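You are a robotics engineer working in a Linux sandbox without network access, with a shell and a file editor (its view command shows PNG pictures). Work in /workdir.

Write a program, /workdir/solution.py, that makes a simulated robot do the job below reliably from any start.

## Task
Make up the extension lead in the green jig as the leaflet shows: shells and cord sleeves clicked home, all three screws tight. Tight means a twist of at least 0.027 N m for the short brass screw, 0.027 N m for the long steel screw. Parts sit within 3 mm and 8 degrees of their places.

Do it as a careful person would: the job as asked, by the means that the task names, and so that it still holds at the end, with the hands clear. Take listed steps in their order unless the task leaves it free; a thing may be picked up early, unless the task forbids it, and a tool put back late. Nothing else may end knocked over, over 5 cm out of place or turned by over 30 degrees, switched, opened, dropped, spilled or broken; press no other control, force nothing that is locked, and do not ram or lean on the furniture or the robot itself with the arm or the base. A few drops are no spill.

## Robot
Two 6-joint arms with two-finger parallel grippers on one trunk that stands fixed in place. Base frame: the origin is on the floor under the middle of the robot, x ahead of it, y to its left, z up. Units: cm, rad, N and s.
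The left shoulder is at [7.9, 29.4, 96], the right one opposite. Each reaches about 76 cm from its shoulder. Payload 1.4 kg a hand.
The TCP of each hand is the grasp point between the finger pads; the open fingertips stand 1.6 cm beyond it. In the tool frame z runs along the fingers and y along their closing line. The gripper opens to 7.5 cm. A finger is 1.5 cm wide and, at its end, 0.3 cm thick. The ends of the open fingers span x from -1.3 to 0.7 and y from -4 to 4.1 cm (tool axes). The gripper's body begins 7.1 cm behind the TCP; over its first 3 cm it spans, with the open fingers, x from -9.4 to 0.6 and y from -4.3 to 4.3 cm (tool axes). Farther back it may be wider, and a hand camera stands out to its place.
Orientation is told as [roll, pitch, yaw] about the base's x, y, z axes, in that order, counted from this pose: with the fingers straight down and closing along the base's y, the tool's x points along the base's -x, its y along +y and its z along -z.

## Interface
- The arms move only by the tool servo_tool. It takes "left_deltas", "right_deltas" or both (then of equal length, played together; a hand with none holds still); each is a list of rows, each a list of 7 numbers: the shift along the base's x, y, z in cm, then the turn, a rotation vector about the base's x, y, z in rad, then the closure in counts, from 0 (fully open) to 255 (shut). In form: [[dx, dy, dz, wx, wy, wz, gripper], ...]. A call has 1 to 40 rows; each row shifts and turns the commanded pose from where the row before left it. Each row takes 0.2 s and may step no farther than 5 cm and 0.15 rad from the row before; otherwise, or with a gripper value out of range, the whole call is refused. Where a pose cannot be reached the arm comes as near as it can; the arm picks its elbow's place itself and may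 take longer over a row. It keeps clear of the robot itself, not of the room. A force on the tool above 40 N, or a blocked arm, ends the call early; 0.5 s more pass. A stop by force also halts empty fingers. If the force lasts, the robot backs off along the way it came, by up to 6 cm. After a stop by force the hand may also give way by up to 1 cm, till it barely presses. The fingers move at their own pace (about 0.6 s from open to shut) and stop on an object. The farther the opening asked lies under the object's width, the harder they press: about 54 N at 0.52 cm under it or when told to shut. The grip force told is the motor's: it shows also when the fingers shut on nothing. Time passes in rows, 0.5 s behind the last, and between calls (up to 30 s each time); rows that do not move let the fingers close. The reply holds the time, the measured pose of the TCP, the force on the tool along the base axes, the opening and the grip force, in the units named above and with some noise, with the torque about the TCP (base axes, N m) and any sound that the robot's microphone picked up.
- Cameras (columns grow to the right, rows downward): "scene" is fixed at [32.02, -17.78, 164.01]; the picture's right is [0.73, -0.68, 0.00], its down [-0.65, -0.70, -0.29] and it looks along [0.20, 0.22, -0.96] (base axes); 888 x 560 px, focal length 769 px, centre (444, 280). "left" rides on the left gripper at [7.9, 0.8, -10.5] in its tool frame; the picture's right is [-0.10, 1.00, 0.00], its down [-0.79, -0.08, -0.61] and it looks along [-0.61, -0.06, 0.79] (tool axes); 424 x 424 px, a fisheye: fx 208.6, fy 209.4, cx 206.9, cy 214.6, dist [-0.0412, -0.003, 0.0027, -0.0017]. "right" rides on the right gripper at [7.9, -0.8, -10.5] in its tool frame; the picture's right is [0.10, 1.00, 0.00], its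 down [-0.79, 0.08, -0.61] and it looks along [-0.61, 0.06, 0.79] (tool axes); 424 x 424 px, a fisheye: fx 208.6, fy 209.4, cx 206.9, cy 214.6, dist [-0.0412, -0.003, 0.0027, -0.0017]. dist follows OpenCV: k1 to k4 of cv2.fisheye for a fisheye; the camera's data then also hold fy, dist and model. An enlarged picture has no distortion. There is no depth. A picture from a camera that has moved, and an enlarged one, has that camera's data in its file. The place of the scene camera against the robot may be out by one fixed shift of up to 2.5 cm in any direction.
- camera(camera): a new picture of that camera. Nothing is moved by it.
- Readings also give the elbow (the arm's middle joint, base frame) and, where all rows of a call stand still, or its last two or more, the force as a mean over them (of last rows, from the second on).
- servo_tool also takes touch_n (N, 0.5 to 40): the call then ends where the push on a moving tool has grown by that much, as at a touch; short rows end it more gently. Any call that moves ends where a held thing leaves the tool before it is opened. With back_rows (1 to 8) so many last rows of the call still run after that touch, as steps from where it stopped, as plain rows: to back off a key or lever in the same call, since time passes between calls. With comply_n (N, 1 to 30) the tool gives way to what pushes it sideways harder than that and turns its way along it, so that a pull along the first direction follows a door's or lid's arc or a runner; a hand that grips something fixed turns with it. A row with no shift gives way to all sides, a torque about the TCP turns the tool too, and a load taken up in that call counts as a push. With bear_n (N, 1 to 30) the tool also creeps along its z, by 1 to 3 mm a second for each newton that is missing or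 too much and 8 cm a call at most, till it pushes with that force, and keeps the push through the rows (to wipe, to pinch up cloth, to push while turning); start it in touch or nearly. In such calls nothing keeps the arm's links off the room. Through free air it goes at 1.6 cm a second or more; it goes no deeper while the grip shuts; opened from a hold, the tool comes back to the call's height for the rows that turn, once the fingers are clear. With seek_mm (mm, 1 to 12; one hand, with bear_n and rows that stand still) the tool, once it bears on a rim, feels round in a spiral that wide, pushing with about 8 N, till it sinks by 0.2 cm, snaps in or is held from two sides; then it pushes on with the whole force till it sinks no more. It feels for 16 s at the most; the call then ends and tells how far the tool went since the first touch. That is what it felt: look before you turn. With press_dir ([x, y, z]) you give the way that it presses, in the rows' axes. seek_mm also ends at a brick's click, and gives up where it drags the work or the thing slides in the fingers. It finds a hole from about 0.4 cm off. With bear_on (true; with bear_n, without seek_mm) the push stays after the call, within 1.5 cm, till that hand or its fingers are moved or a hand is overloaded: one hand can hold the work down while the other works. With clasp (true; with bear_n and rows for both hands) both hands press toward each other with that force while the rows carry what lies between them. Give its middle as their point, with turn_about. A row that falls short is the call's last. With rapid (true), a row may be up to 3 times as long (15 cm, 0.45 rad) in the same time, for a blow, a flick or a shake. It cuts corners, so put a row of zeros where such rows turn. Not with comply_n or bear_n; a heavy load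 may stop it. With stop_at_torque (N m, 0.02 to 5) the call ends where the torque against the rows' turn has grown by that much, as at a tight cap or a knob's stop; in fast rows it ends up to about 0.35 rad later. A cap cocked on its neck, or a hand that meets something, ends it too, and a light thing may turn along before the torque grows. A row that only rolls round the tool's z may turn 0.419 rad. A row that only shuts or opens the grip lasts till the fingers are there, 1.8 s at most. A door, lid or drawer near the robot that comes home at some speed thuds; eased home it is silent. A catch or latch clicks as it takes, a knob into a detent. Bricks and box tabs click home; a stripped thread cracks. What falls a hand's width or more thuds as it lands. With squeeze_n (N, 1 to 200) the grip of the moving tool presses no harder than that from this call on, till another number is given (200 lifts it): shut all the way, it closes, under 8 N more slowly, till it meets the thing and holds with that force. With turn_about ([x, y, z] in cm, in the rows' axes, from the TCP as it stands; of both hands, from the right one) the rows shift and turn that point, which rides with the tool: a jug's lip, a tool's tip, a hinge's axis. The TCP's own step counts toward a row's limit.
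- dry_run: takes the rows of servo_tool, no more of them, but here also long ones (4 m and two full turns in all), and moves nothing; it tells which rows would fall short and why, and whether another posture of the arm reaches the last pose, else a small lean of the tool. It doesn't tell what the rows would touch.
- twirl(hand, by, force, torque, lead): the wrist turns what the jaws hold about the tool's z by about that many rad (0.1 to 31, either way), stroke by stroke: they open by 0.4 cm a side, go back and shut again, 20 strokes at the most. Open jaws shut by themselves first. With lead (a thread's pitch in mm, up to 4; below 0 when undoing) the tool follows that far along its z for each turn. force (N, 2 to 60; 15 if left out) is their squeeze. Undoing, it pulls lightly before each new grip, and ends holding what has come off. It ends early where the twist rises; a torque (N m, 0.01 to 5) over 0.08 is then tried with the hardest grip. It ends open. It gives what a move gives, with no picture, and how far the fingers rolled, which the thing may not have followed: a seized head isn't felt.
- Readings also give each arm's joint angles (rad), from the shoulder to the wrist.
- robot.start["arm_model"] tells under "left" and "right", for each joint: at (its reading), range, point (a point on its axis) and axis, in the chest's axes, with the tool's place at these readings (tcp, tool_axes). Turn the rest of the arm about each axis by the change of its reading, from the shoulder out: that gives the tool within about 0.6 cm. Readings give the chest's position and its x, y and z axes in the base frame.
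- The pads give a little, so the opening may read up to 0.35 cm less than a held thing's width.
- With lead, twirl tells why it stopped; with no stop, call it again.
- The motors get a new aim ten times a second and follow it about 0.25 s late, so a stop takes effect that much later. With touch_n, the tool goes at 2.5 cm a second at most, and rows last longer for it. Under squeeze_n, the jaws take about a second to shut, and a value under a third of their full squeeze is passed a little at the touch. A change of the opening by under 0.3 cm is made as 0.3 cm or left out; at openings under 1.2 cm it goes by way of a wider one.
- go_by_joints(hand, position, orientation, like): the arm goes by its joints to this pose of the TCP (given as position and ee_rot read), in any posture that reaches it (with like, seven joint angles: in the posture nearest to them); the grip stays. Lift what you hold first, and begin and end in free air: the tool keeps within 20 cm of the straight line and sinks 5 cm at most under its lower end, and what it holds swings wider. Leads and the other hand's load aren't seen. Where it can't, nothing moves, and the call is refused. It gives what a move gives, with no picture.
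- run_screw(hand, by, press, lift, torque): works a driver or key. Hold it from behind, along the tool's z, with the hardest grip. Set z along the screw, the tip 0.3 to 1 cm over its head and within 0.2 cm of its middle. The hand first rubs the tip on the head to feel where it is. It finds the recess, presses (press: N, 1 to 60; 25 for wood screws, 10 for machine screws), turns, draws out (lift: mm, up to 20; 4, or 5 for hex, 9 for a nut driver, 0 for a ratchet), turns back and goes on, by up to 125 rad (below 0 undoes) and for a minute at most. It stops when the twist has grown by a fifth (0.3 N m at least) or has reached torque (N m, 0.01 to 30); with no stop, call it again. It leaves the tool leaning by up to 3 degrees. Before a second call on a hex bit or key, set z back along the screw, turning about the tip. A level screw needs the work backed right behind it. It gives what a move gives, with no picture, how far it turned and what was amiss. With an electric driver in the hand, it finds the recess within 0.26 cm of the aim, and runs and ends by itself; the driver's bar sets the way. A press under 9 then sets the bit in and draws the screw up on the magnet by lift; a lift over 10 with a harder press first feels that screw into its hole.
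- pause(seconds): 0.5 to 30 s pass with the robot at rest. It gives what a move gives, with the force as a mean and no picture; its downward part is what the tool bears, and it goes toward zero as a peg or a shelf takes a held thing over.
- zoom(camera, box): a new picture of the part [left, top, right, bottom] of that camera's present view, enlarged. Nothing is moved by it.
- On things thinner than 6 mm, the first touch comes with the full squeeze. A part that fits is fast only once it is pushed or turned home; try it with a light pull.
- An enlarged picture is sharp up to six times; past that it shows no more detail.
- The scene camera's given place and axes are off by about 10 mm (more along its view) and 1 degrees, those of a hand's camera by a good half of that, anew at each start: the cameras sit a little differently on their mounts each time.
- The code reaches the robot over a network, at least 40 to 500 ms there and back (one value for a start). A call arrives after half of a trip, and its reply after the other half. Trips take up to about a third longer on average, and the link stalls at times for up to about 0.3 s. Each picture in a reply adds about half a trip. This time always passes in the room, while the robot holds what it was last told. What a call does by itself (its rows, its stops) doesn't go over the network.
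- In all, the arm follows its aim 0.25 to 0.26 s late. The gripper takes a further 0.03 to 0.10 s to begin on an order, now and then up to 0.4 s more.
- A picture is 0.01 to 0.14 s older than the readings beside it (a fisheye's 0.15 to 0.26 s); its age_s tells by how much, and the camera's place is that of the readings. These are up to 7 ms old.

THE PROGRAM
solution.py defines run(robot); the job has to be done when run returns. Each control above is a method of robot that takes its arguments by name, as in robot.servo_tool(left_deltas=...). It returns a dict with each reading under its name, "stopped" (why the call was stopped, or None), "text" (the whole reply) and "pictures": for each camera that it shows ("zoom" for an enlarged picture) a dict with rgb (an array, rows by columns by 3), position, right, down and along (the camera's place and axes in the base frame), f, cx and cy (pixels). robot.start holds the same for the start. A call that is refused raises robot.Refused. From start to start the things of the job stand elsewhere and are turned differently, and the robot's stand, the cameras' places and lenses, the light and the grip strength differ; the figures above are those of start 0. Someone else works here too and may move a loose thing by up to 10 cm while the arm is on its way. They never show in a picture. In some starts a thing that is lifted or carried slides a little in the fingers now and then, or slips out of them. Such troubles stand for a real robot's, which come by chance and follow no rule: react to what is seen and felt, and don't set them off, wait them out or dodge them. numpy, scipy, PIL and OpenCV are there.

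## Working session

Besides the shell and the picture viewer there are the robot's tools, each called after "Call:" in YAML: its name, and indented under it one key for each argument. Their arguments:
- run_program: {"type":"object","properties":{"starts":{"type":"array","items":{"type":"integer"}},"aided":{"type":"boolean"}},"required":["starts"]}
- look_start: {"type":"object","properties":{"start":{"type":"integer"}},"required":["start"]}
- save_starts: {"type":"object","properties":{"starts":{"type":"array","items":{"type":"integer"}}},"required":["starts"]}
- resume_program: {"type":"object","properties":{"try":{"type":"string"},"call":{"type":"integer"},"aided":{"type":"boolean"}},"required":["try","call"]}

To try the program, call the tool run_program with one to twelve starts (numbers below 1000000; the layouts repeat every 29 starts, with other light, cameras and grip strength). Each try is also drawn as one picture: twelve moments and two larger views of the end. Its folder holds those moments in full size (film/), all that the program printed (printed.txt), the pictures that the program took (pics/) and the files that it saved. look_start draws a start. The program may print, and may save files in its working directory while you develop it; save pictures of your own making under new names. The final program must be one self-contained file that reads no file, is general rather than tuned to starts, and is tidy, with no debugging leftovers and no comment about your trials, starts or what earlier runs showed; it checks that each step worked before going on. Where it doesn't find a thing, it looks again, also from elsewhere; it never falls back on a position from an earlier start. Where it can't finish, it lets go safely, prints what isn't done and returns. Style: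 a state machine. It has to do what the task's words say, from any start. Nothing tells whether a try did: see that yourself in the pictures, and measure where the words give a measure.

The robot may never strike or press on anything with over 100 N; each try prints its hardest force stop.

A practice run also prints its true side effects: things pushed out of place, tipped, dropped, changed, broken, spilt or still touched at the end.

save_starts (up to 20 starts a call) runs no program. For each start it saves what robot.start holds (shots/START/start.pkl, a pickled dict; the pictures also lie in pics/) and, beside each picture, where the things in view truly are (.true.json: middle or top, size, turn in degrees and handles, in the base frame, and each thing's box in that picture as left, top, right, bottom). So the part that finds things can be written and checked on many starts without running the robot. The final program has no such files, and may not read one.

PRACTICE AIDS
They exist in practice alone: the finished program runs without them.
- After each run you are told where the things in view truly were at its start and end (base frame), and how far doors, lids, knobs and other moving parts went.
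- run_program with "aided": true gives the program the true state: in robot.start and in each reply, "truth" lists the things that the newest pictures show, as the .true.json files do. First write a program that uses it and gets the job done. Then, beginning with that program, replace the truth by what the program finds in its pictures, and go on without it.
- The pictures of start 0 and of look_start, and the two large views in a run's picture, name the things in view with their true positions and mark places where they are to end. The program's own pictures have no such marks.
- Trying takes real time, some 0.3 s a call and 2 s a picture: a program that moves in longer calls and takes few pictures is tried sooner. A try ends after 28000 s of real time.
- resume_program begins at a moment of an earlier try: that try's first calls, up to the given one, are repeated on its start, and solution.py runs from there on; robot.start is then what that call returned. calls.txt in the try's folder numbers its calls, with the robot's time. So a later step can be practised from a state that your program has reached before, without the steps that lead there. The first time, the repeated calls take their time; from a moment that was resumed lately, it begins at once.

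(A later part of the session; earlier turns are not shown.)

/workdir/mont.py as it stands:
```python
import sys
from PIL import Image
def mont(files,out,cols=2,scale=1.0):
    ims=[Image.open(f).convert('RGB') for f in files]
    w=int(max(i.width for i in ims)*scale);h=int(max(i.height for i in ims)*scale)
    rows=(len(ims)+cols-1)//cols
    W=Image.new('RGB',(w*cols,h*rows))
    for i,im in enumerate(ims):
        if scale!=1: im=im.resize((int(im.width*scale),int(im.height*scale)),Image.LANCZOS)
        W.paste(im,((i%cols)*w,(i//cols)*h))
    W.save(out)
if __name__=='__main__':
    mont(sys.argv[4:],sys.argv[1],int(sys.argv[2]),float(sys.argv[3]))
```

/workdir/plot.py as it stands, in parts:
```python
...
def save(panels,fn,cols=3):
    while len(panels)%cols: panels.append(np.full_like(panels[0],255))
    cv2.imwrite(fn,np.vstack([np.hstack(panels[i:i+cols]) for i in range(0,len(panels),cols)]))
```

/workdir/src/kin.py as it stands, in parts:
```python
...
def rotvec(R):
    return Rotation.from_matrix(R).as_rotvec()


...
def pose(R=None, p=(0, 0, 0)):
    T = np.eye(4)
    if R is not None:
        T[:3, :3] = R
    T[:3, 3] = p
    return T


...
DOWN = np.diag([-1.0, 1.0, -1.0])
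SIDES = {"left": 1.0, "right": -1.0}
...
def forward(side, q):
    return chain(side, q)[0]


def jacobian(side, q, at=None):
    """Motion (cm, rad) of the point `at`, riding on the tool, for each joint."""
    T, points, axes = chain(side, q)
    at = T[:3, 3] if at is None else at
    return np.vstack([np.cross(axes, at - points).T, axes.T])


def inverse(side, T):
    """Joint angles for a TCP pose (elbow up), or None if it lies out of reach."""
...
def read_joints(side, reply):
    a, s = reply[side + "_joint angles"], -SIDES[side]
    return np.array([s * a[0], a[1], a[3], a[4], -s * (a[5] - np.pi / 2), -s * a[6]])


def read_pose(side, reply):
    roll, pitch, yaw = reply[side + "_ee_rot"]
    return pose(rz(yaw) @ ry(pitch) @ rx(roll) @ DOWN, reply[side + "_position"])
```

View /workdir/pics/a.png

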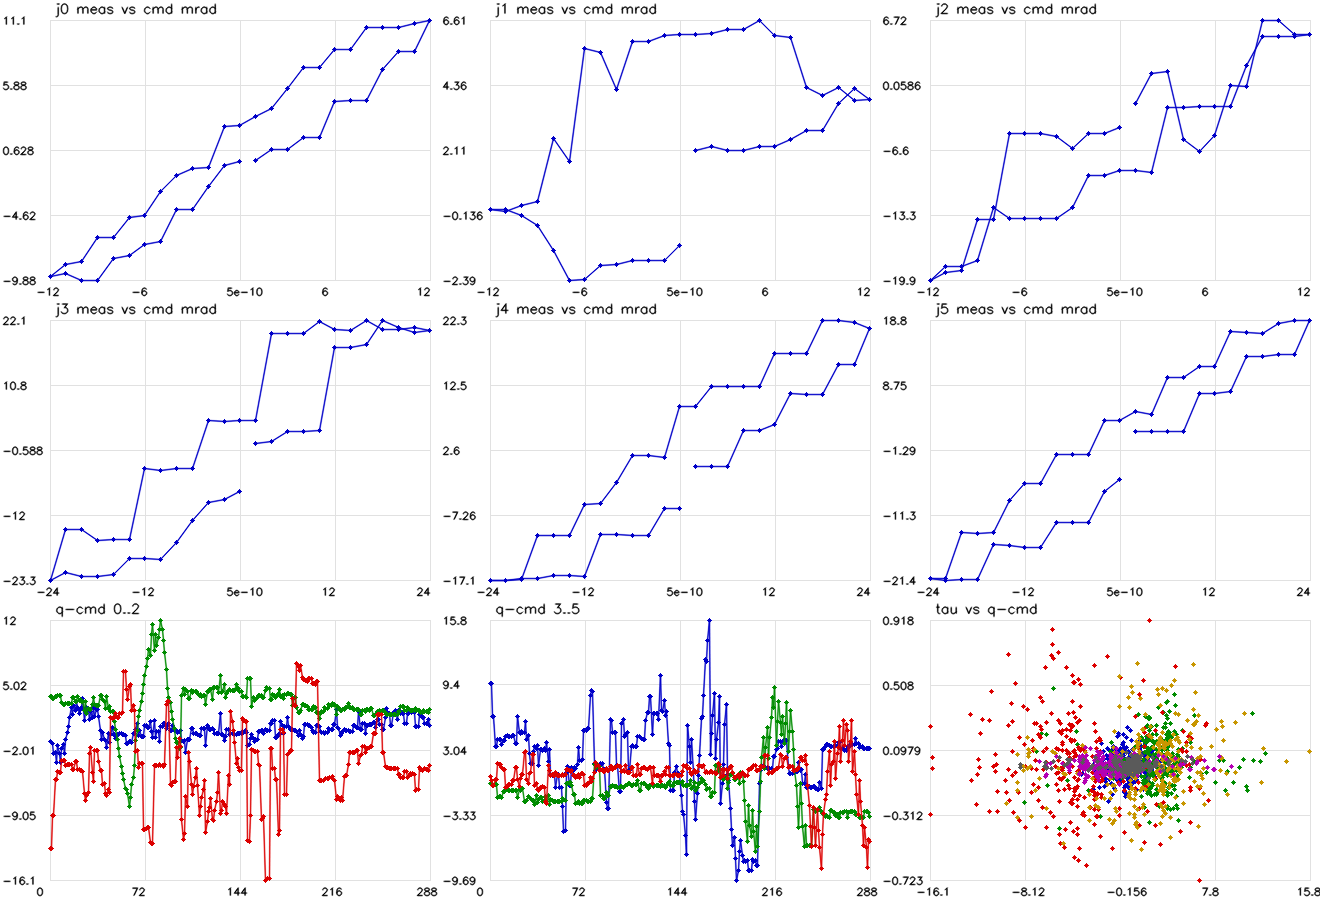

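```bash
cd /workdir; cat > an.py <<'EOF'
import sys; sys.path.insert(0,'src')
from kin import *
from plot import *
import pickle
np.set_printoptions(precision=2,suppress=True,linewidth=170)
def est(r,side='right'):
    q=read_joints(side,r); T=read_pose(side,r)
    F=forward(side,q); J=jacobian(side,q)
    e=np.r_[T[:3,3]-F[:3,3],rotvec(T[:3,:3]@F[:3,:3].T)]
    W=np.diag([1/.012]*3+[1/.0005]*3)
    A=np.vstack([W@J,np.eye(6)/.0005]); b=np.r_[W@e,np.zeros(6)]
    return q+np.linalg.lstsq(A,b,rcond=None)[0]
EOF
python3 - <<'EOF'
from an import *
log=pickle.load(open('runs/007_start1/log.pkl','rb'))
side='right'
Q=np.array([est(l[2]) for l in log]); C=np.array([l[1] for l in log])
for i in list(range(0,30))+list(range(50,75))+list(range(146,175)):
    l=log[i]; T=forward(side,l[1])
    print(i,l[0],'cmd',(C[i]-C[0])*1e3,'q',np.round((Q[i]-C[0])*1e3,1),'e mm',(np.array(l[2]['right_position'])-T[:3,3])*10,l[2].get('right_mean force'))
EOF
```

```text
0 start cmd [0. 0. 0. 0. 0. 0.] q [ -1.1   3.8 -12.7   9.5  -0.3   0.5] e mm [ 1.5 -0.1  1.3] [-0.9, -0.33, 0.16]
1 j0 cmd [1. 0. 0. 0. 0. 0.] q [ -0.2   3.8 -12.6   9.5  -0.2   0. ] e mm [ 1.46 -0.08  1.3 ] [0.32, 0.14, 0.08]
2 j0 cmd [2. 0. 0. 0. 0. 0.] q [ 0.7  3.5 -9.1  6.3 -0.4 -0.4] e mm [ 1.02 -0.16  0.7 ] [0.0, -0.26, -0.15]
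3 j0 cmd [3. 0. 0. 0. 0. 0.] q [ 0.7  3.5 -9.1  6.3 -0.4 -0.4] e mm [ 1.18 -0.54  0.7 ] [0.13, 0.02, 0.03]
4 j0 cmd [4. 0. 0. 0. 0. 0.] q [ 1.7  3.8 -5.2  3.4 -0.4  0.1] e mm [ 0.74 -0.92 -0.3 ] [1.26, 0.55, -0.04]
5 j0 cmd [5. 0. 0. 0. 0. 0.] q [ 1.7  3.8 -5.2  3.4 -0.4  0.1] e mm [ 0.9 -1.3 -0.3] [0.58, 0.14, 0.24]
6 j0 cmd [6. 0. 0. 0. 0. 0.] q [ 4.5  3.8 -4.4  4.1 -1.6  1.7] e mm [ 0.27 -0.98 -0.5 ] [-0.52, -0.51, -0.16]
7 j0 cmd [7. 0. 0. 0. 0. 0.] q [ 4.7  3.9 -4.4  4.1 -1.6  1.6] e mm [ 0.43 -1.26 -0.5 ] [0.04, -0.35, -0.02]
8 j0 cmd [8. 0. 0. 0. 0. 0.] q [ 4.7  3.9 -4.4  4.1 -1.6  1.6] e mm [ 0.59 -1.63 -0.5 ] [-0.05, -0.2, -0.06]
9 j0 cmd [9. 0. 0. 0. 0. 0.] q [ 7.2  3.1 -3.2  3.6 -1.6  1.4] e mm [ 0.06 -1.21 -0.6 ] [0.85, -0.08, 0.38]
10 j0 cmd [10.  0.  0.  0.  0.  0.] q [ 8.6  2.9 -3.1  4.  -1.   1.2] e mm [-0.08 -0.99 -0.4 ] [-0.26, -0.44, 0.05]
11 j0 cmd [11.  0.  0.  0.  0.  0.] q [ 8.6  2.9 -3.1  4.  -1.   1.2] e mm [ 0.08 -1.37 -0.4 ] [0.48, 0.15, 0.18]
12 j0 cmd [12.  0.  0.  0.  0.  0.] q [11.1  3.  -3.7  4.4 -0.8 -0.7] e mm [-0.05 -0.45 -0.4 ] [0.47, -0.02, -0.15]
13 j0 cmd [11.  0.  0.  0.  0.  0.] q [10.9  3.  -3.6  4.4 -0.9 -0.5] e mm [-0.22 -0.27 -0.4 ] [-0.02, -0.15, -0.25]
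14 j0 cmd [10.  0.  0.  0.  0.  0.] q [10.5  3.  -3.6  4.4 -1.  -0.3] e mm [-0.28 -0.09 -0.4 ] [-0.06, -0.17, -0.23]
15 j0 cmd [9. 0. 0. 0. 0. 0.] q [10.5  3.  -3.6  4.4 -1.  -0.3] e mm [-0.44  0.29 -0.4 ] [0.12, 0.45, -0.21]
16 j0 cmd [8. 0. 0. 0. 0. 0.] q [10.5  3.  -3.6  4.4 -1.  -0.3] e mm [-0.61  0.67 -0.4 ] [-0.13, 0.11, 0.33]
17 j0 cmd [7. 0. 0. 0. 0. 0.] q [ 8.8  3.7 -4.2  4.5 -1.   0.1] e mm [-0.47  0.34 -0.4 ] [-1.43, -0.43, -0.43]
18 j0 cmd [6. 0. 0. 0. 0. 0.] q [ 8.8  3.7 -4.2  4.5 -1.   0.1] e mm [-0.63  0.72 -0.4 ] [-0.58, -0.44, -0.1]
19 j0 cmd [5. 0. 0. 0. 0. 0.] q [ 7.3  3.2 -3.3  3.7 -0.9  1.3] e mm [-0.6  0.5 -0.6] [0.91, 0.44, -0.24]
20 j0 cmd [4. 0. 0. 0. 0. 0.] q [ 7.3  3.2 -3.3  3.7 -0.9  1.3] e mm [-0.76  0.88 -0.6 ] [-0.17, -0.04, 0.12]
21 j0 cmd [3. 0. 0. 0. 0. 0.] q [ 5.6  3.8 -4.2  6.3 -1.6  0.1] e mm [-1.02  0.46 -0.4 ] [-1.26, -0.23, -0.04]
22 j0 cmd [2. 0. 0. 0. 0. 0.] q [ 3.9  3.4 -4.2  4.7 -0.8 -0.6] e mm [-0.58  0.54 -0.2 ] [-0.18, 0.26, 0.22]
23 j0 cmd [1. 0. 0. 0. 0. 0.] q [ 3.3  3.4 -4.3  4.7 -0.9  0.3] e mm [-0.54  0.62 -0.2 ] [-0.71, -0.51, 0.03]
24 j0 cmd [0. 0. 0. 0. 0. 0.] q [ 2.6  3.2 -4.2  4.8 -0.7  0.6] e mm [-0.7  0.8 -0.1] [-0.64, -0.31, -0.15]
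25 j0 cmd [-1.  0.  0.  0.  0.  0.] q [ 2.5  3.3 -4.3  4.8 -0.7  0.6] e mm [-0.76  1.18 -0.1 ] [-0.65, -0.54, 0.03]
26 j0 cmd [-2.  0.  0.  0.  0.  0.] q [-0.8  2.3 -6.7  4.8 -2.   2.8] e mm [0.58 0.26 0.6 ] [-1.2, -0.34, 0.12]
27 j0 cmd [-3.  0.  0.  0.  0.  0.] q [-0.8  3.3 -7.5  5.8 -2.   2.9] e mm [0.22 0.54 0.4 ] [-0.33, -0.04, -0.08]
28 j0 cmd [-4.  0.  0.  0.  0.  0.] q [-1.4  2.  -7.   4.1 -1.9  0.1] e mm [0.56 1.02 0.7 ] [0.27, 0.4, 0.18]
29 j0 cmd [-5.  0.  0.  0.  0.  0.] q [-2.7  2.5 -6.6  4.5 -1.5 -0.2] e mm [0.3 0.9 0.4] [0.39, -0.07, -0.38]
50 j1 cmd [0. 2. 0. 0. 0. 0.] q [-0.8  2.2  1.9 -0.6 -2.   0.8] e mm [-0.2  -0.79 -0.52] [-0.58, -0.8, 0.25]
51 j1 cmd [0. 3. 0. 0. 0. 0.] q [-0.3  2.1  1.5  0.6 -2.   0.6] e mm [-0.25 -0.63 -0.02] [-1.53, -0.06, 0.25]
52 j1 cmd [0. 4. 0. 0. 0. 0.] q [-0.3  2.1  1.5  0.6 -2.   0.6] e mm [-0.1  -0.57  0.37] [-0.01, 0.18, -0.11]
53 j1 cmd [0. 5. 0. 0. 0. 0.] q [-0.2  2.2  1.9 -0.6 -2.   0.5] e mm [ 0.15 -0.42  0.66] [-0.18, -0.12, 0.52]
54 j1 cmd [0. 6. 0. 0. 0. 0.] q [-0.2  2.2  1.9 -0.6 -2.   0.5] e mm [ 0.3  -0.36  1.05] [-0.11, 0.13, -0.51]
55 j1 cmd [0. 7. 0. 0. 0. 0.] q [-0.3  2.5  2.  -2.5 -1.7  0.6] e mm [ 0.86 -0.2   1.24] [0.26, 0.16, 0.08]
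56 j1 cmd [0. 8. 0. 0. 0. 0.] q [-0.3  2.8  6.5 -4.9 -1.9  0.5] e mm [ 0.11 -0.34  0.33] [1.84, 0.9, 0.15]
57 j1 cmd [0. 9. 0. 0. 0. 0.] q [-0.5  2.8  6.5 -4.9 -1.9  0.6] e mm [ 0.26 -0.39  0.72] [0.42, 0.0, 0.24]
58 j1 cmd [ 0. 10.  0.  0.  0.  0.] q [-1.3  3.7  4.5  0.8 -0.2  1.1] e mm [-0.38 -0.93  1.61] [-1.97, -0.76, 0.33]
59 j1 cmd [ 0. 11.  0.  0.  0.  0.] q [-1.3  4.3  3.4  1.4 -0.2  1.1] e mm [-0.23 -0.87  2.  ] [-0.93, -0.27, -0.18]
60 j1 cmd [ 0. 12.  0.  0.  0.  0.] q [-1.1  3.9  4.9 -0.4 -0.2  1. ] e mm [ 0.02 -0.61  2.29] [1.26, -0.09, 0.08]
61 j1 cmd [ 0. 11.  0.  0.  0.  0.] q [-1.1  3.8  5.  -0.4 -0.2  1. ] e mm [-0.23 -0.67  1.9 ] [-0.13, -0.23, -0.13]
62 j1 cmd [ 0. 10.  0.  0.  0.  0.] q [-1.2  4.3  2.3  1.3 -0.4  1.1] e mm [ 0.02 -0.73  1.81] [-2.49, -0.82, -0.1]
63 j1 cmd [0. 9. 0. 0. 0. 0.] q [-0.3  4.   2.8  1.1 -1.3  0.6] e mm [-0.24 -0.49  1.42] [0.27, 0.31, -0.05]
64 j1 cmd [0. 8. 0. 0. 0. 0.] q [-0.3  4.3  2.3  1.3 -1.3  0.6] e mm [-0.39 -0.54  1.03] [-0.39, -0.38, -0.13]
65 j1 cmd [0. 7. 0. 0. 0. 0.] q [ 0.2  6.  -2.2  1.3 -2.2  0.3] e mm [ 0.66 -0.    0.84] [-0.59, -0.41, 0.03]
66 j1 cmd [0. 6. 0. 0. 0. 0.] q [ 0.9  6.1 -2.1  1.6 -2.1  0.5] e mm [0.3  0.14 0.45] [0.54, -0.1, -0.1]
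67 j1 cmd [0. 5. 0. 0. 0. 0.] q [-0.4  6.6 -3.9  3.2 -2.   0.6] e mm [ 0.45 -0.32  0.16] [-0.85, -0.38, -0.17]
68 j1 cmd [0. 4. 0. 0. 0. 0.] q [ 0.1  6.3 -3.4  2.  -2.2  0.3] e mm [ 0.3  -0.17 -0.13] [-1.47, -0.32, -0.21]
69 j1 cmd [0. 3. 0. 0. 0. 0.] q [-0.6  6.3 -3.4  2.  -2.2  0.7] e mm [ 0.25 -0.53 -0.52] [0.51, 0.04, -0.64]
70 j1 cmd [0. 2. 0. 0. 0. 0.] q [-0.6  6.1 -3.4  2.1 -2.2  0.7] e mm [ 0.1  -0.59 -0.82] [-0.33, 0.06, -0.06]
71 j1 cmd [0. 1. 0. 0. 0. 0.] q [ -0.5   6.1 -10.6   4.9  -1.9   0.7] e mm [1.55 0.06 0.29] [-0.16, 0.05, -0.31]
72 j1 cmd [0. 0. 0. 0. 0. 0.] q [  0.6   6.1 -10.6   4.9  -1.9  -0.4] e mm [ 1.2  0.5 -0.1] [0.19, 0.09, -0.12]
73 j1 cmd [ 0. -1.  0.  0.  0.  0.] q [  0.7   6.1 -10.5   5.   -1.9  -0.4] e mm [ 0.95  0.44 -0.49] [-0.06, -0.1, 0.17]
74 j1 cmd [ 0. -2.  0.  0.  0.  0.] q [  0.4   5.9 -10.4   5.1  -2.   -0.3] e mm [ 0.8   0.19 -0.78] [0.86, 0.21, -0.15]
146 j3 cmd [0. 0. 0. 4. 0. 0.] q [-0.   3.8  1.4  1.  -0.   0.9] e mm [-0.2  -0.16 -1.87] [-0.3, -0.36, 0.05]
147 j3 cmd [0. 0. 0. 6. 0. 0.] q [-0.1  3.8  1.1  2.7 -0.4  1.5] e mm [ 0.05 -0.29 -1.85] [-0.59, -0.13, -0.55]
148 j3 cmd [0. 0. 0. 8. 0. 0.] q [ 0.   3.8  1.1  2.7 -0.4  1.4] e mm [ 0.5  -0.02 -1.94] [0.0, 0.14, 0.1]
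149 j3 cmd [ 0.  0.  0. 10.  0.  0.] q [-0.1  3.6  1.1  2.8 -0.4  1.5] e mm [ 0.95  0.05 -1.92] [0.45, 0.47, -0.3]
150 j3 cmd [ 0.  0.  0. 12.  0.  0.] q [ -1.5   5.7 -11.8  17.4  -0.4   1.3] e mm [ 1.8  -0.28  0.29] [-0.52, 0.05, -0.13]
151 j3 cmd [ 0.  0.  0. 14.  0.  0.] q [ -1.4   5.8 -11.9  17.4  -0.4   1.2] e mm [ 2.24 -0.01  0.2 ] [-0.01, 0.03, -0.01]
152 j3 cmd [ 0.  0.  0. 16.  0.  0.] q [-0.8  5.7 -9.  17.8  0.   0.8] e mm [ 1.69  0.26 -0.29] [0.96, 0.38, -0.2]
153 j3 cmd [ 0.  0.  0. 18.  0.  0.] q [-0.4  2.7 -1.9 22.1 -0.7  0.7] e mm [-0.56 -0.58 -0.58] [0.95, 0.44, -0.62]
154 j3 cmd [ 0.  0.  0. 20.  0.  0.] q [-0.7  3.7 -2.1 20.8 -0.6  0.8] e mm [ 0.09 -0.41 -0.87] [-0.36, -0.09, -0.01]
155 j3 cmd [ 0.  0.  0. 22.  0.  0.] q [-1.1  3.4 -2.2 20.  -0.1  1. ] e mm [ 0.64 -0.34 -0.96] [0.96, 0.47, -0.18]
156 j3 cmd [ 0.  0.  0. 24.  0.  0.] q [-0.8  3.4 -2.2 20.2 -1.   0.9] e mm [ 1.09 -0.17 -1.06] [0.35, 0.02, -0.02]
157 j3 cmd [ 0.  0.  0. 22.  0.  0.] q [-0.9  3.7 -2.2 20.8 -0.6  0.9] e mm [ 0.64 -0.34 -0.96] [0.41, 0.03, -0.25]
158 j3 cmd [ 0.  0.  0. 20.  0.  0.] q [ 0.   3.9 -3.6 20.6 -0.2  1.5] e mm [ 0.29 -0.11 -0.77] [-1.53, -0.74, 0.18]
159 j3 cmd [ 0.  0.  0. 18.  0.  0.] q [-0.1  3.9 -3.7 20.5 -0.2  1.5] e mm [-0.06 -0.28 -0.68] [-0.68, -0.23, -0.14]
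160 j3 cmd [ 0.  0.  0. 16.  0.  0.] q [ 0.1  3.9 -9.5 22.1  0.3  1.4] e mm [1.09 0.36 0.61] [-1.84, -0.76, -0.24]
161 j3 cmd [ 0.  0.  0. 14.  0.  0.] q [ 0.1  3.7 -9.4 20.3 -0.1  1.4] e mm [1.04 0.29 0.7 ] [0.49, 0.22, 0.18]
162 j3 cmd [ 0.  0.  0. 12.  0.  0.] q [-0.2  3.7 -9.3 20.4  0.   1.5] e mm [0.5  0.02 0.79] [-0.96, -0.61, -0.19]
163 j3 cmd [ 0.  0.  0. 10.  0.  0.] q [  0.3   4.4 -16.1  21.9  -0.4   0.8] e mm [1.65 0.65 1.78] [-0.49, -0.33, -0.35]
164 j3 cmd [0. 0. 0. 8. 0. 0.] q [  0.1   4.7 -16.   19.7  -0.8   0.9] e mm [1.7  0.48 1.56] [0.5, 0.27, 0.66]
165 j3 cmd [0. 0. 0. 6. 0. 0.] q [  0.1   4.7 -15.9  19.8  -0.8   0.9] e mm [1.15 0.31 1.65] [0.0, -0.06, 0.2]
166 j3 cmd [0. 0. 0. 4. 0. 0.] q [  0.1   4.7 -15.9  19.8  -0.8   0.9] e mm [0.7  0.14 1.73] [-0.2, 0.11, 0.22]
167 j3 cmd [0. 0. 0. 2. 0. 0.] q [ 0.9  3.4 -1.9  4.6 -1.5  1. ] e mm [-0.75 -0.13 -0.78] [-0.64, 0.04, -0.01]
168 j3 cmd [0. 0. 0. 0. 0. 0.] q [ 0.9  3.4 -1.9  4.6 -1.5  1. ] e mm [-1.2 -0.3 -0.7] [0.1, -0.16, 0.18]
169 j3 cmd [ 0.  0.  0. -2.  0.  0.] q [ 1.1  4.  -4.   4.4 -1.1  0.8] e mm [-0.95  0.03 -0.52] [-1.26, -0.67, -0.32]
170 j3 cmd [ 0.  0.  0. -4.  0.  0.] q [ 1.1  3.9 -4.   4.5 -1.1  0.8] e mm [-1.4  -0.14 -0.34] [-0.67, -0.37, -0.47]
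171 j3 cmd [ 0.  0.  0. -6.  0.  0.] q [-0.6  3.6 -5.2 -3.8  1.5  0.7] e mm [ 0.55  0.19 -0.26] [0.56, -0.1, -0.33]
172 j3 cmd [ 0.  0.  0. -8.  0.  0.] q [-0.6  3.8 -5.2 -3.9  1.5  0.7] e mm [ 0.1   0.02 -0.28] [-0.56, -0.04, -0.09]
173 j3 cmd [  0.   0.   0. -10.   0.   0.] q [ -0.4   4.1 -11.1  -4.3   1.    1.7] e mm [1.55 0.35 0.7 ] [-0.79, 0.12, -0.07]
174 j3 cmd [  0.   0.   0. -12.   0.   0.] q [ -0.3   4.5 -10.7  -3.8   1.4   1.6] e mm [0.8  0.18 0.58] [-0.03, 0.12, -0.11]
```

```bash
cd /workdir; cat > solution.py <<'EOF'
import sys; sys.path.insert(0,'/workdir/src')
from kin import *
import pickle
def run(robot):
    side='right'
    L=open('log.txt','w')
    def P(*a): print(*a,file=L,flush=True)
    np.set_printoptions(precision=2,suppress=True,linewidth=200)
    cmd=read_pose(side,robot.start)
    rng=np.random.default_rng(0)
    def rows_to(p,n):
        d=(np.array(p)-cmd[:3,3])/n; cmd[:3,3]=p
        return [list(d)+[0,0,0,0]]*n
    Z=[[0]*7]
    def go(rows):
        r=robot.servo_tool(**{side+'_deltas':rows})
        return np.array(r[side+'_position'])
    p0=np.array([46.,-12,80])
    go(rows_to(p0,10))
    for h,n,hold in((1.5,2,0),(1.5,5,1),(1.5,15,1),(3,6,1)):
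        E=[]
        for i in range(10):
            t=p0+np.r_[rng.uniform(-.15,.15,2),0]*(i>=5)
            go(rows_to(t+[0,0,h],3)+Z)
            E.append((go(rows_to(t,n)+Z*hold)-t)*10)
        P('descent',h,n,hold); P(np.array(E).T)
    # dither anneal
    for amp,n in((.6,16),(.4,30)):
        E=[]
        for i in range(10):
            t=p0+rng.uniform(-.3,.3,3); rows=[]
            for k in range(n):
                a=amp*(1-k/n); rows+=rows_to(t+a*np.array([np.cos(k*np.pi/2),np.sin(k*np.pi/2),.7*(-1)**(k//2)]),1)
            E.append((go(rows+rows_to(t,1)+Z)-t)*10)
        P('dither',amp,n); P(np.array(E).T)
    for gain in (0.5,1.0):
        P('gain',gain)
        for i in range(6):
            t=p0+rng.uniform(-1,1,3); p=go(rows_to(t,3)+Z); E=[]
            for k in range(12):
                E.append((p-t)*10)
                p=go(rows_to(cmd[:3,3]+gain*(t-p),1))
            P(np.round(np.array(E).T,1))
EOF
```

```text
(no output)
```

Call:
run_program:
  starts: [1]

```text
start 1: the program ran to its end; ended at 462 s after 257 calls; force stops 0; side effects: none; picture: runs/008_start1/film.png
truly, at the start (base frame, cm): brass prong middle [49.4, 12.2, 73.3], turned 104.0 degrees; brass contact rail middle [48.8, 18.5, 74.3], turned -90.0 degrees; brass prong middle [45.7, 12.9, 73.3], turned -6.0 degrees; brass contact rail middle [54.1, 24.3, 73.5], turned 20.0 degrees; white lower shell middle [60.8, 9.5, 74.0], turned -90.0 degrees; cream lower shell middle [61.0, 18.5, 74.0], turned -90.0 degrees; white upper shell middle [54.6, 9.5, 74.0], turned -90.0 degrees; cream upper shell middle [57.1, 34.3, 73.1], turned 90.0 degrees; white cord sleeve middle [57.0, -16.1, 74.0], turned -90.0 degrees; black cord sleeve middle [51.2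, -16.6, 74.0], turned -90.0 degrees; short brass screw middle [48.8, 24.6, 73.2], turned -109.0 degrees; long steel screw middle [46.1, 32.0, 72.2], turned 13.0 degrees; green jig middle [53.8, -2.0, 74.4], turned -90.0 degrees; yellow flat screwdriver middle [60.1, 26.8, 79.7], turned -90.0 degrees; lead work board middle [53.8, -5.0, 74.6], turned -90.0 degrees; short grey cord middle [53.8, -29.6, 73.3]
truly, at the end (base frame, cm): brass prong middle [49.4, 12.2, 73.3], turned 104.0 degrees; brass contact rail middle [48.8, 18.5, 74.3], turned -90.0 degrees; brass prong middle [45.7, 12.9, 73.3], turned -6.0 degrees; brass contact rail middle [54.1, 24.3, 73.5], turned 20.0 degrees; white lower shell middle [60.8, 9.5, 74.0], turned -90.0 degrees; cream lower shell middle [61.0, 18.5, 74.0], turned -90.0 degrees; white upper shell middle [54.6, 9.5, 74.0], turned -90.0 degrees; cream upper shell middle [57.1, 34.3, 73.1], turned 90.0 degrees; white cord sleeve middle [57.0, -16.1, 74.0], turned -90.0 degrees; black cord sleeve middle [51.2, -16.6, 74.0], turned -90.0 degrees; short brass screw middle [48.8, 24.6, 73.2], turned -109.0 degrees; long steel screw middle [50.0, 36.2, 72.2], turned -16.0 degrees; long steel screw middle [46.1, 32.0, 72.2], turned 13.0 degrees; lead work board middle [53.8, -5.0, 74.6], turned -90.0 degrees; green jig middle [53.8, -2.0, 74.4], turned -90.0 degrees; short grey cord middle [53.8, -29.6, 73.3]
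```

```bash
cd /workdir; cat > last.sh <<'EOF'
ls -d /workdir/runs/* | tail -1
EOF
chmod +x last.sh; cat $(./last.sh)/log.txt
```

```text
descent 1.5 2 0
[[ 2.7   0.7   0.9   0.7   1.1   1.85  2.83  1.31  1.11  1.4 ]
 [ 0.8  -0.1   0.   -0.4   0.2   0.89  1.6  -0.03 -0.32  0.33]
 [ 4.8   2.3   3.1   3.5   3.5   4.9   4.7   4.3   4.6   5.5 ]]
descent 1.5 5 1
[[ 0.5   0.6   1.4   1.2   0.7   1.53  1.79  1.42  0.84  0.7 ]
 [-1.   -0.6  -0.1  -0.8  -0.3   0.13 -0.86  0.17 -0.67  0.43]
 [ 3.5   3.3   3.8   3.5   3.9   4.3   5.4   5.1   3.6   4.7 ]]
descent 1.5 15 1
[[ 1.3   1.    1.    0.6   0.9   0.44  1.27  0.49  1.15  0.31]
 [-0.1  -0.3  -1.   -0.4   0.2   0.18  0.72 -0.35 -0.99  0.14]
 [ 3.7   3.6   3.4   3.5   3.9   3.8   4.3   3.3   4.8   2.8 ]]
descent 3 6 1
[[ 0.4   1.2   1.5   1.3   1.8   1.51  1.78  0.6   1.04  0.55]
 [-0.8  -0.8  -0.2   0.2   0.   -0.68 -1.16  0.22 -0.49 -0.08]
 [ 3.4   3.8   3.9   4.1   4.6   4.1   4.6   3.9   4.3   4.2 ]]
dither 0.6 16
[[-1.35  0.69  0.33  0.03  0.81 -0.14  0.96 -0.89 -0.9   0.01]
 [-0.18 -0.19 -0.49 -0.56 -0.18 -1.29  0.37 -0.61 -0.13 -1.14]
 [-1.18  0.19 -0.69  0.49  1.71  0.36  2.22  0.86  1.04  0.41]]
dither 0.4 30
[[ 0.51 -0.3  -1.27  0.3   0.3   1.05 -0.25 -0.02  0.17  0.04]
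 [-0.57 -0.35 -1.1  -0.47 -0.17 -0.33  0.07 -0.56 -0.38 -0.25]
 [ 1.38  1.42  0.75  1.62  2.25  2.74  1.58  1.64  2.59  2.68]]
gain 0.5
[[-1.6  0.6  0.8  0.7 -0.6 -0.6 -1.  -0.2 -0.2 -0.2  1.1  1.5]
 [-0.4  0.5  0.4  0.3 -0.5 -0.6 -0.4 -0.6 -0.4 -0.3  0.6  0.2]
 [-2.6  0.7  0.7  0.6  0.9  0.8  0.5  0.7  0.9  0.9  2.1  0.9]]
[[-0.7 -1.  -0.9 -1.1  0.6  1.6  2.3 -1.2 -1.3  1.1  1.7 -0.5]
 [-0.8 -0.6 -0.6 -0.4  0.2  1.4  0.5 -0.3 -1.   1.7 -0.2 -0.4]
 [ 0.2  0.1  0.2  0.2  1.3  2.   1.6 -1.9 -1.7  0.9  0.8 -1.3]]
[[ 1.   0.8  0.4  1.1  1.3  0.6 -0.9 -1.3 -1.3 -1.3  0.3  0.5]
 [-2.1 -0.8 -0.6  0.6  0.6  0.4 -0.8 -0.5 -0.4 -0.5  0.6  0.7]
 [ 5.3  2.8  2.   1.7  0.2 -0.6 -2.1 -2.4 -2.2 -1.9  0.3  0.3]]
[[ 1.1  1.  -0.4 -0.5 -0.4 -0.5  0.   0.1  0.1  0.   0.   0.1]
 [ 0.5  0.5 -0.1 -0.1 -0.6 -0.5 -0.3 -0.2 -0.2 -0.2 -0.2 -0.2]
 [ 4.3  2.9  1.2  1.1  0.7  0.7 -0.5 -0.4 -0.5 -0.4 -0.4 -0.4]]
[[-1.1 -1.  -0.5  0.4  1.2  1.4  1.1 -0.3 -0.2 -0.2 -0.5 -0.2]
 [-2.8 -2.3 -0.9  0.4  0.5  0.6  0.6  0.3  0.  -0.1 -0.1 -0.3]
 [-0.6 -0.3  0.3  1.1  1.8  1.6  1.4  0.3 -0.5 -0.4  0.  -0.5]]
[[ 1.1  0.8  0.3  0.7 -0.4 -0.4 -0.4 -0.5 -0.5 -0.5 -0.3 -0.2]
 [-0.5 -0.5 -0.5 -0.4 -0.1 -0.1 -0.1 -0.1 -0.1 -0.1 -0.8 -0.6]
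 [ 5.2  4.1  2.6  1.3 -0.  -0.1 -0.1 -0.1 -0.2 -0.2 -0.7 -0.5]]
gain 1.0
[[-0.2 -0.2 -2.   2.3  0.  -0.3 -0.3 -0.4 -0.3  1.3 -1.  -0.1]
 [-0.4 -0.4 -0.2  0.   0.2  0.   0.   0.  -0.3  0.4 -0.6 -0.2]
 [-0.6 -0.6 -0.1  3.9  0.9 -0.2 -0.2 -0.2 -0.2  1.6 -1.2  0.2]]
[[ 1.4 -1.1 -1.   0.   0.1  0.4 -0.6 -0.1 -0.1  1.2  0.2 -0.2]
 [-1.3  0.6 -0.4  0.2  0.5 -0.3 -0.4 -0.3 -0.1  0.6 -0.3 -0.2]
 [ 0.1  0.4 -0.4  1.3  1.2  0.9 -0.3  0.1  0.1  1.3 -0.5 -0.6]]
[[-1.1  0.1  0.4  1.2  0.6 -1.1 -1.3  1.8  0.3 -0.9 -1.8  2.6]
 [-0.5  0.8  0.  -0.1 -0.2 -0.5  0.2  0.5  0.1 -0.1  0.8  0.3]
 [ 5.5 -0.1  0.5 -0.6 -0.7 -1.7 -1.4  2.1  0.4 -1.3 -0.6  2.5]]
[[ 2.2  0.  -0.8 -0.7 -0.4  0.3  0.   0.2  0.2  0.3 -0.9 -0.4]
 [-2.3  1.4  0.6  0.3 -0.2 -0.3 -0.2 -0.1 -0.1  0.9 -0.4 -1.3]
 [ 4.7  3.  -0.1 -0.7 -1.4 -0.5 -0.2 -0.3 -0.3  0.1 -1.2  0.2]]
[[-0.7 -0.3  0.   0.3  0.8  0.9  0.7 -0.7 -0.9 -0.8  0.2  1.6]
 [-3.   0.   0.4  0.4  0.4  0.4  0.3 -0.4 -0.3 -0.2  0.5  0.1]
 [ 0.3  1.3  1.3  1.   1.4 -0.6 -0.9 -2.  -1.8 -0.8  0.5  1.6]]
[[ 1.1  0.7 -2.3 -0.6  0.4  1.   0.4  0.4 -0.1 -0.3 -0.6 -1.1]
 [ 0.4 -0.  -1.7  0.2 -0.1 -0.1  0.6  0.6 -0.1  0.1 -0.4  1. ]
 [-1.8  1.5 -0.   1.9  2.1  1.7 -0.1 -0.1 -0.9 -0.9 -0.8 -0.1]]
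```

```bash
cd /workdir
cat > solution.py <<'EOF'
import sys; sys.path.insert(0,'/workdir/src')
from kin import *
import pickle
def run(robot):
    cmd={s:read_pose(s,robot.start) for s in SIDES}
    rows={}
    for s in SIDES:
        q0=inverse(s,cmd[s]); q1=inverse(s,pose(DOWN,(17,30*SIDES[s],100))); rr=[]
        for i in range(20):
            T=forward(s,q0+(q1-q0)*(i+1)/20)
            rr.append(list(T[:3,3]-cmd[s][:3,3])+list(rotvec(T[:3,:3]@cmd[s][:3,:3].T))+[0]); cmd[s]=T
        rows[s+'_deltas']=rr
    r=robot.servo_tool(**rows)
    r=robot.camera(camera='scene'); p=r['pictures']['scene']
    w=[t for t in r['truth'] if t['name']=='white lower shell'][0]['centre']
    J=np.array([w[0]-7,w[1]-11.5,74.])
    out={'jig':J,'full':p,'tiles':[]}
    def proj(x):
        d=x-p['position']; z=d@p['along']
        return p['f']*(d@p['right'])/z+p['cx'],p['f']*(d@p['down'])/z+p['cy']
    for dx,dy in [(-4,-4),(4,-4),(-4,4),(4,4),(6,11.5),(0,11.5),(7,20.5),(0,20.5),(-7,12),(-7,21),(-6,29),(5,29),(0,-14),(6,28.8),(-8,-36),(8,-36),(0,37),(-9,37)]:
        u,v=proj(J+[dx,dy,7 if dy==28.8 else 0])
        if not(0<u<888 and 0<v<560): continue
        u=int(np.clip(u,74,813)); v=int(np.clip(v,47,512))
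        z=robot.zoom(camera='scene',box=[u-74,v-46,u+74,v+47])
        out['tiles'].append(((dx,dy),z['pictures']['zoom']))
    out['truth']=r['truth']
    pickle.dump(out,open('data.pkl','wb'))
EOF
```

```text
(no output)
```

Call:
run_program:
  starts: [1,13,4,18,8]
  aided: true

```text
start 1: the program ran to its end; ended at 17 s after 20 calls; force stops 0; side effects: none; picture: runs/009_start1/film.png
truly, at the start (base frame, cm): brass prong middle [49.4, 12.2, 73.3], turned 104.0 degrees; brass contact rail middle [48.8, 18.5, 74.3], turned -90.0 degrees; brass prong middle [45.7, 12.9, 73.3], turned -6.0 degrees; brass contact rail middle [54.1, 24.3, 73.5], turned 20.0 degrees; white lower shell middle [60.8, 9.5, 74.0], turned -90.0 degrees; cream lower shell middle [61.0, 18.5, 74.0], turned -90.0 degrees; white upper shell middle [54.6, 9.5, 74.0], turned -90.0 degrees; cream upper shell middle [57.1, 34.3, 73.1], turned 90.0 degrees; white cord sleeve middle [57.0, -16.1, 74.0], turned -90.0 degrees; black cord sleeve middle [51.2, -16.6, 74.0], turned -90.0 degrees; short brass screw middle [48.8, 24.6, 73.2], turned -109.0 degrees; long steel screw middle [46.1, 32.0, 72.2], turned 13.0 degrees; green jig middle [53.8, -2.0, 74.4], turned -90.0 degrees; yellow flat screwdriver middle [60.1, 26.8, 79.7], turned -90.0 degrees; lead work board middle [53.8, -5.0, 74.6], turned -90.0 degrees; short grey cord middle [53.8, -29.6, 73.3]
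truly, at the end (base frame, cm): brass prong middle [49.4, 12.2, 73.3], turned 104.0 degrees; brass contact rail middle [48.8, 18.5, 74.3], turned -90.0 degrees; brass prong middle [45.7, 12.9, 73.3], turned -6.0 degrees; brass contact rail middle [54.1, 24.3, 73.5], turned 20.0 degrees; white lower shell middle [60.8, 9.5, 74.0], turned -90.0 degrees; cream lower shell middle [61.0, 18.5, 74.0], turned -90.0 degrees; white upper shell middle [54.6, 9.5, 74.0], turned -90.0 degrees; cream upper shell middle [57.1, 34.3, 73.1], turned 90.0 degrees; white cord sleeve middle [57.0, -16.1, 74.0], turned -90.0 degrees; black cord sleeve middle [51.2, -16.6, 74.0], turned -90.0 degrees; short brass screw middle [48.8, 24.6, 73.2], turned -109.0 degrees; long steel screw middle [50.0, 36.2, 72.2], turned -16.0 degrees; long steel screw middle [46.1, 32.0, 72.2], turned 13.0 degrees

start 13: the program ran to its end; ended at 9 s after 20 calls; force stops 0; side effects: none; picture: runs/009_start13/film.png
truly, at the start (base frame, cm): brass prong middle [52.1, 3.1, 73.3], turned 13.0 degrees; brass contact rail middle [46.1, 21.7, 72.9], turned 117.0 degrees; brass contact rail middle [52.8, 27.1, 72.5], turned 12.0 degrees; white lower shell middle [60.8, -0.5, 74.0], turned -90.0 degrees; cream lower shell middle [61.0, 8.5, 74.0], turned -90.0 degrees; white upper shell middle [54.6, -0.5, 74.0], turned -90.0 degrees; cream upper shell middle [51.5, 29.1, 72.6], turned 11.0 degrees; white cord sleeve middle [57.0, -26.1, 74.0], turned -90.0 degrees; black cord sleeve middle [51.2, -26.6, 74.0], turned -90.0 degrees; short brass screw middle [52.2, 7.8, 73.2], turned 160.0 degrees; long steel screw middle [54.4, 6.0, 73.2], turned -65.0 degrees; yellow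 flat screwdriver middle [60.1, 16.8, 79.7], turned -90.0 degrees; green jig middle [53.8, -12.0, 74.4], turned -90.0 degrees; lead work board middle [53.8, -15.0, 74.6], turned -90.0 degrees; orange tester screwdriver middle [68.0, 20.1, 72.6], turned -12.0 degrees; short grey cord middle [53.8, -39.6, 73.3]
truly, at the end (base frame, cm): brass prong middle [52.1, 3.1, 73.3], turned 13.0 degrees; brass contact rail middle [46.1, 21.7, 72.9], turned 117.0 degrees; brass prong middle [41.9, -7.2, 72.3], turned 87.0 degrees; brass contact rail middle [52.8, 27.1, 72.5], turned 12.0 degrees; white lower shell middle [60.8, -0.5, 74.0], turned -90.0 degrees; cream lower shell middle [61.0, 8.5, 74.0], turned -90.0 degrees; white upper shell middle [54.6, -0.5, 74.0], turned -90.0 degrees; cream upper shell middle [51.5, 29.1, 72.6], turned 11.0 degrees; white cord sleeve middle [57.0, -26.1, 74.0], turned -90.0 degrees; black cord sleeve middle [51.2, -26.6, 74.0], turned -90.0 degrees; short brass screw middle [52.2, 7.8, 73.2], turned 160.0 degrees; long steel screw middle [56.9, 15.6, 73.2], turned 165.0 degrees; long steel screw middle [54.4, 6.0, 73.2], turned -65.0 degrees

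start 4: the program ran to its end; ended at 12 s after 18 calls; force stops 0; side effects: none; picture: runs/009_start4/film.png
truly, at the start (base frame, cm): brass prong middle [31.4, 4.7, 72.2], turned -56.0 degrees; brass contact rail middle [36.9, 6.6, 73.5], turned -91.0 degrees; brass prong middle [31.4, -9.3, 72.3], turned -33.0 degrees; brass contact rail middle [37.6, 17.2, 72.2], turned 166.0 degrees; white lower shell middle [50.8, -5.5, 74.0], turned -90.0 degrees; cream lower shell middle [51.0, 3.5, 74.0], turned -90.0 degrees; white upper shell middle [44.6, -5.5, 74.0], turned -90.0 degrees; cream upper shell middle [43.5, 2.9, 73.6], turned -52.0 degrees; white cord sleeve middle [47.0, -31.1, 74.0], turned -90.0 degrees; black cord sleeve middle [41.2, -31.6, 74.0], turned -90.0 degrees; long steel screw middle [34.4, 10.7, 73.2], turned -153.0 degrees; green jig middle [43.8, -17.0, 74.4], turned -90.0 degrees; lead work board middle [43.8, -20.0, 74.6], turned -90.0 degrees; yellow flat screwdriver middle [50.1, 11.8, 79.7], turned -90.0 degrees; extension lead leaflet middle [66.2, -21.4, 84.4], turned -88.0 degrees; short grey cord middle [43.8, -44.6, 73.3]
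truly, at the end (base frame, cm): brass prong middle [31.4, 4.7, 72.2], turned -56.0 degrees; brass contact rail middle [36.9, 6.6, 73.5], turned -91.0 degrees; brass prong middle [31.4, -9.3, 72.3], turned -33.0 degrees; brass contact rail middle [37.6, 17.2, 72.2], turned 166.0 degrees; white lower shell middle [50.8, -5.5, 74.0], turned -90.0 degrees; cream lower shell middle [51.0, 3.5, 74.0], turned -90.0 degrees; white upper shell middle [44.6, -5.5, 74.0], turned -90.0 degrees; cream upper shell middle [43.5, 2.9, 73.6], turned -52.0 degrees; white cord sleeve middle [47.0, -31.1, 74.0], turned -90.0 degrees; black cord sleeve middle [41.2, -31.6, 74.0], turned -90.0 degrees; short brass screw middle [40.0, 9.6, 73.2], turned 115.0 degrees; long steel screw middle [34.4, 10.7, 73.2], turned -153.0 degrees; long steel screw middle [43.8, 27.5, 72.2], turned 104.0 degrees; green jig middle [43.8, -17.0, 74.4], turned -90.0 degrees; lead work board middle [43.8, -20.0, 74.6], turned -90.0 degrees; short grey cord middle [43.8, -44.6, 73.3]

start 18: the program ran to its end; ended at 11 s after 20 calls; force stops 0; side effects: none; picture: runs/009_start18/film.png
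truly, at the start (base frame, cm): brass prong middle [44.6, 3.2, 73.3], turned 165.0 degrees; brass contact rail middle [45.4, 26.4, 72.5], turned 180.0 degrees; brass prong middle [40.6, 1.0, 74.2], turned -137.0 degrees; brass contact rail middle [40.3, 8.5, 74.3], turned -90.0 degrees; white lower shell middle [55.8, -0.5, 74.0], turned -90.0 degrees; cream lower shell middle [56.0, 8.5, 74.0], turned -90.0 degrees; white upper shell middle [49.6, -0.5, 74.0], turned -90.0 degrees; cream upper shell middle [49.3, 8.5, 73.6], turned -90.0 degrees; white cord sleeve middle [52.0, -26.1, 74.0], turned -90.0 degrees; black cord sleeve middle [46.2, -26.6, 74.0], turned -90.0 degrees; short brass screw middle [44.6, 11.8, 73.2], turned 7.0 degrees; long steel screw middle [41.4, 13.8, 73.2], turned -98.0 degrees; long steel screw middle [43.1, 17.4, 73.2], turned -68.0 degrees; green jig middle [48.8, -12.0, 74.4], turned -90.0 degrees; lead work board middle [48.8, -15.0, 74.6], turned -90.0 degrees; yellow flat screwdriver middle [55.1, 16.8, 79.7], turned -90.0 degrees
truly, at the end (base frame, cm): brass prong middle [44.6, 3.2, 73.3], turned 165.0 degrees; brass contact rail middle [45.4, 26.4, 72.5], turned 180.0 degrees; brass prong middle [40.6, 1.0, 74.2], turned -137.0 degrees; brass contact rail middle [40.3, 8.5, 74.3], turned -90.0 degrees; white lower shell middle [55.8, -0.5, 74.0], turned -90.0 degrees; cream lower shell middle [56.0, 8.5, 74.0], turned -90.0 degrees; white upper shell middle [49.6, -0.5, 74.0], turned -90.0 degrees; cream upper shell middle [49.3, 8.5, 73.6], turned -90.0 degrees; white cord sleeve middle [52.0, -26.1, 74.0], turned -90.0 degrees; black cord sleeve middle [46.2, -26.6, 74.0], turned -90.0 degrees; short brass screw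 middle [44.6, 11.8, 73.2], turned 7.0 degrees; long steel screw middle [41.4, 13.8, 73.2], turned -98.0 degrees; long steel screw middle [43.1, 17.4, 73.2], turned -68.0 degrees; short grey cord middle [48.8, -39.6, 73.3]; yellow flat screwdriver middle [55.1, 16.8, 79.7], turned -90.0 degrees; green jig middle [48.8, -12.0, 74.4], turned -90.0 degrees

start 8: the program ran to its end; ended at 7 s after 18 calls; force stops 0; side effects: none; picture: runs/009_start8/film.png
truly, at the start (base frame, cm): brass prong middle [37.3, -1.1, 73.3], turned 70.0 degrees; brass contact rail middle [42.0, 11.7, 73.5], turned -115.0 degrees; brass prong middle [32.7, -4.7, 72.9], turned 174.0 degrees; brass contact rail middle [35.3, 8.5, 74.3], turned -90.0 degrees; white lower shell middle [50.8, -0.5, 74.0], turned -90.0 degrees; cream lower shell middle [51.0, 8.5, 74.0], turned -90.0 degrees; white upper shell middle [44.6, -0.5, 74.0], turned -90.0 degrees; cream upper shell middle [36.6, 35.2, 72.6], turned -64.0 degrees; white cord sleeve middle [47.0, -26.1, 74.0], turned -90.0 degrees; black cord sleeve middle [41.2, -26.6, 74.0], turned -90.0 degrees; long steel screw middle [46.7, 9.9, 73.2], turned -123.0 degrees; long steel screw middle [38.5, 9.8, 73.2], turned -76.0 degrees; yellow flat screwdriver middle [50.1, 16.8, 79.7], turned -90.0 degrees; green jig middle [43.8, -12.0, 74.4], turned -90.0 degrees; lead work board middle [43.8, -15.0, 74.6], turned -90.0 degrees; short grey cord middle [43.8, -39.6, 73.3]
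truly, at the end (base frame, cm): brass prong middle [37.3, -1.1, 73.3], turned 70.0 degrees; brass contact rail middle [42.0, 11.7, 73.5], turned -115.0 degrees; brass prong middle [32.7, -4.7, 72.9], turned 174.0 degrees; brass contact rail middle [35.3, 8.5, 74.3], turned -90.0 degrees; white lower shell middle [50.8, -0.5, 74.0], turned -90.0 degrees; cream lower shell middle [51.0, 8.5, 74.0], turned -90.0 degrees; white upper shell middle [44.6, -0.5, 74.0], turned -90.0 degrees; cream upper shell middle [36.6, 35.2, 72.6], turned -64.0 degrees; white cord sleeve middle [47.0, -26.1, 74.0], turned -90.0 degrees; black cord sleeve middle [41.2, -26.6, 74.0], turned -90.0 degrees; long steel screw middle [38.5, 9.8, 73.2], turned -76.0 degrees; short grey cord middle [43.8, -39.6, 73.3]; yellow flat screwdriver middle [50.1, 16.8, 79.7], turned -90.0 degrees; green jig middle [43.8, -12.0, 74.4], turned -90.0 degrees; lead work board middle [43.8, -15.0, 74.6], turned -90.0 degrees; extension cord middle [38.2, 48.2, 67.3]
```

```bash
cd /workdir; ls runs; df -h /workdir | tail -1; du -sh runs/*
```

```text
002_start0
003_start3
004_start0
006_start3
007_start1
008_start1
009_start1
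009_start13
009_start18
009_start4
009_start8
/dev/vda        252G  1.8G   80G   3% /
29M	runs/002_start0
29M	runs/003_start3
8.8M	runs/004_start0
7.1M	runs/006_start3
6.6M	runs/007_start1
6.5M	runs/008_start1
46M	runs/009_start1
46M	runs/009_start13
44M	runs/009_start18
41M	runs/009_start4
44M	runs/009_start8
```

```bash
cd /workdir; python3 - <<'EOF'
import pickle,numpy as np
from PIL import Image
d=pickle.load(open('runs/009_start13/data.pkl','rb'))
t=dict(d['tiles'])
W=np.vstack([np.hstack([t[(4,4)]['rgb'],t[(4,-4)]['rgb']]),np.hstack([t[(-4,4)]['rgb'],t[(-4,-4)]['rgb']])])
Image.fromarray(W).save('pics/a.png')
W=np.vstack([np.hstack([t[(7,20.5)]['rgb'],t[(6,11.5)]['rgb']]),np.hstack([t[(-7,21)]['rgb'],t[(0,-14)]['rgb']])])
Image.fromarray(W).save('pics/b.png')
EOF
```

```text
(no output)
```

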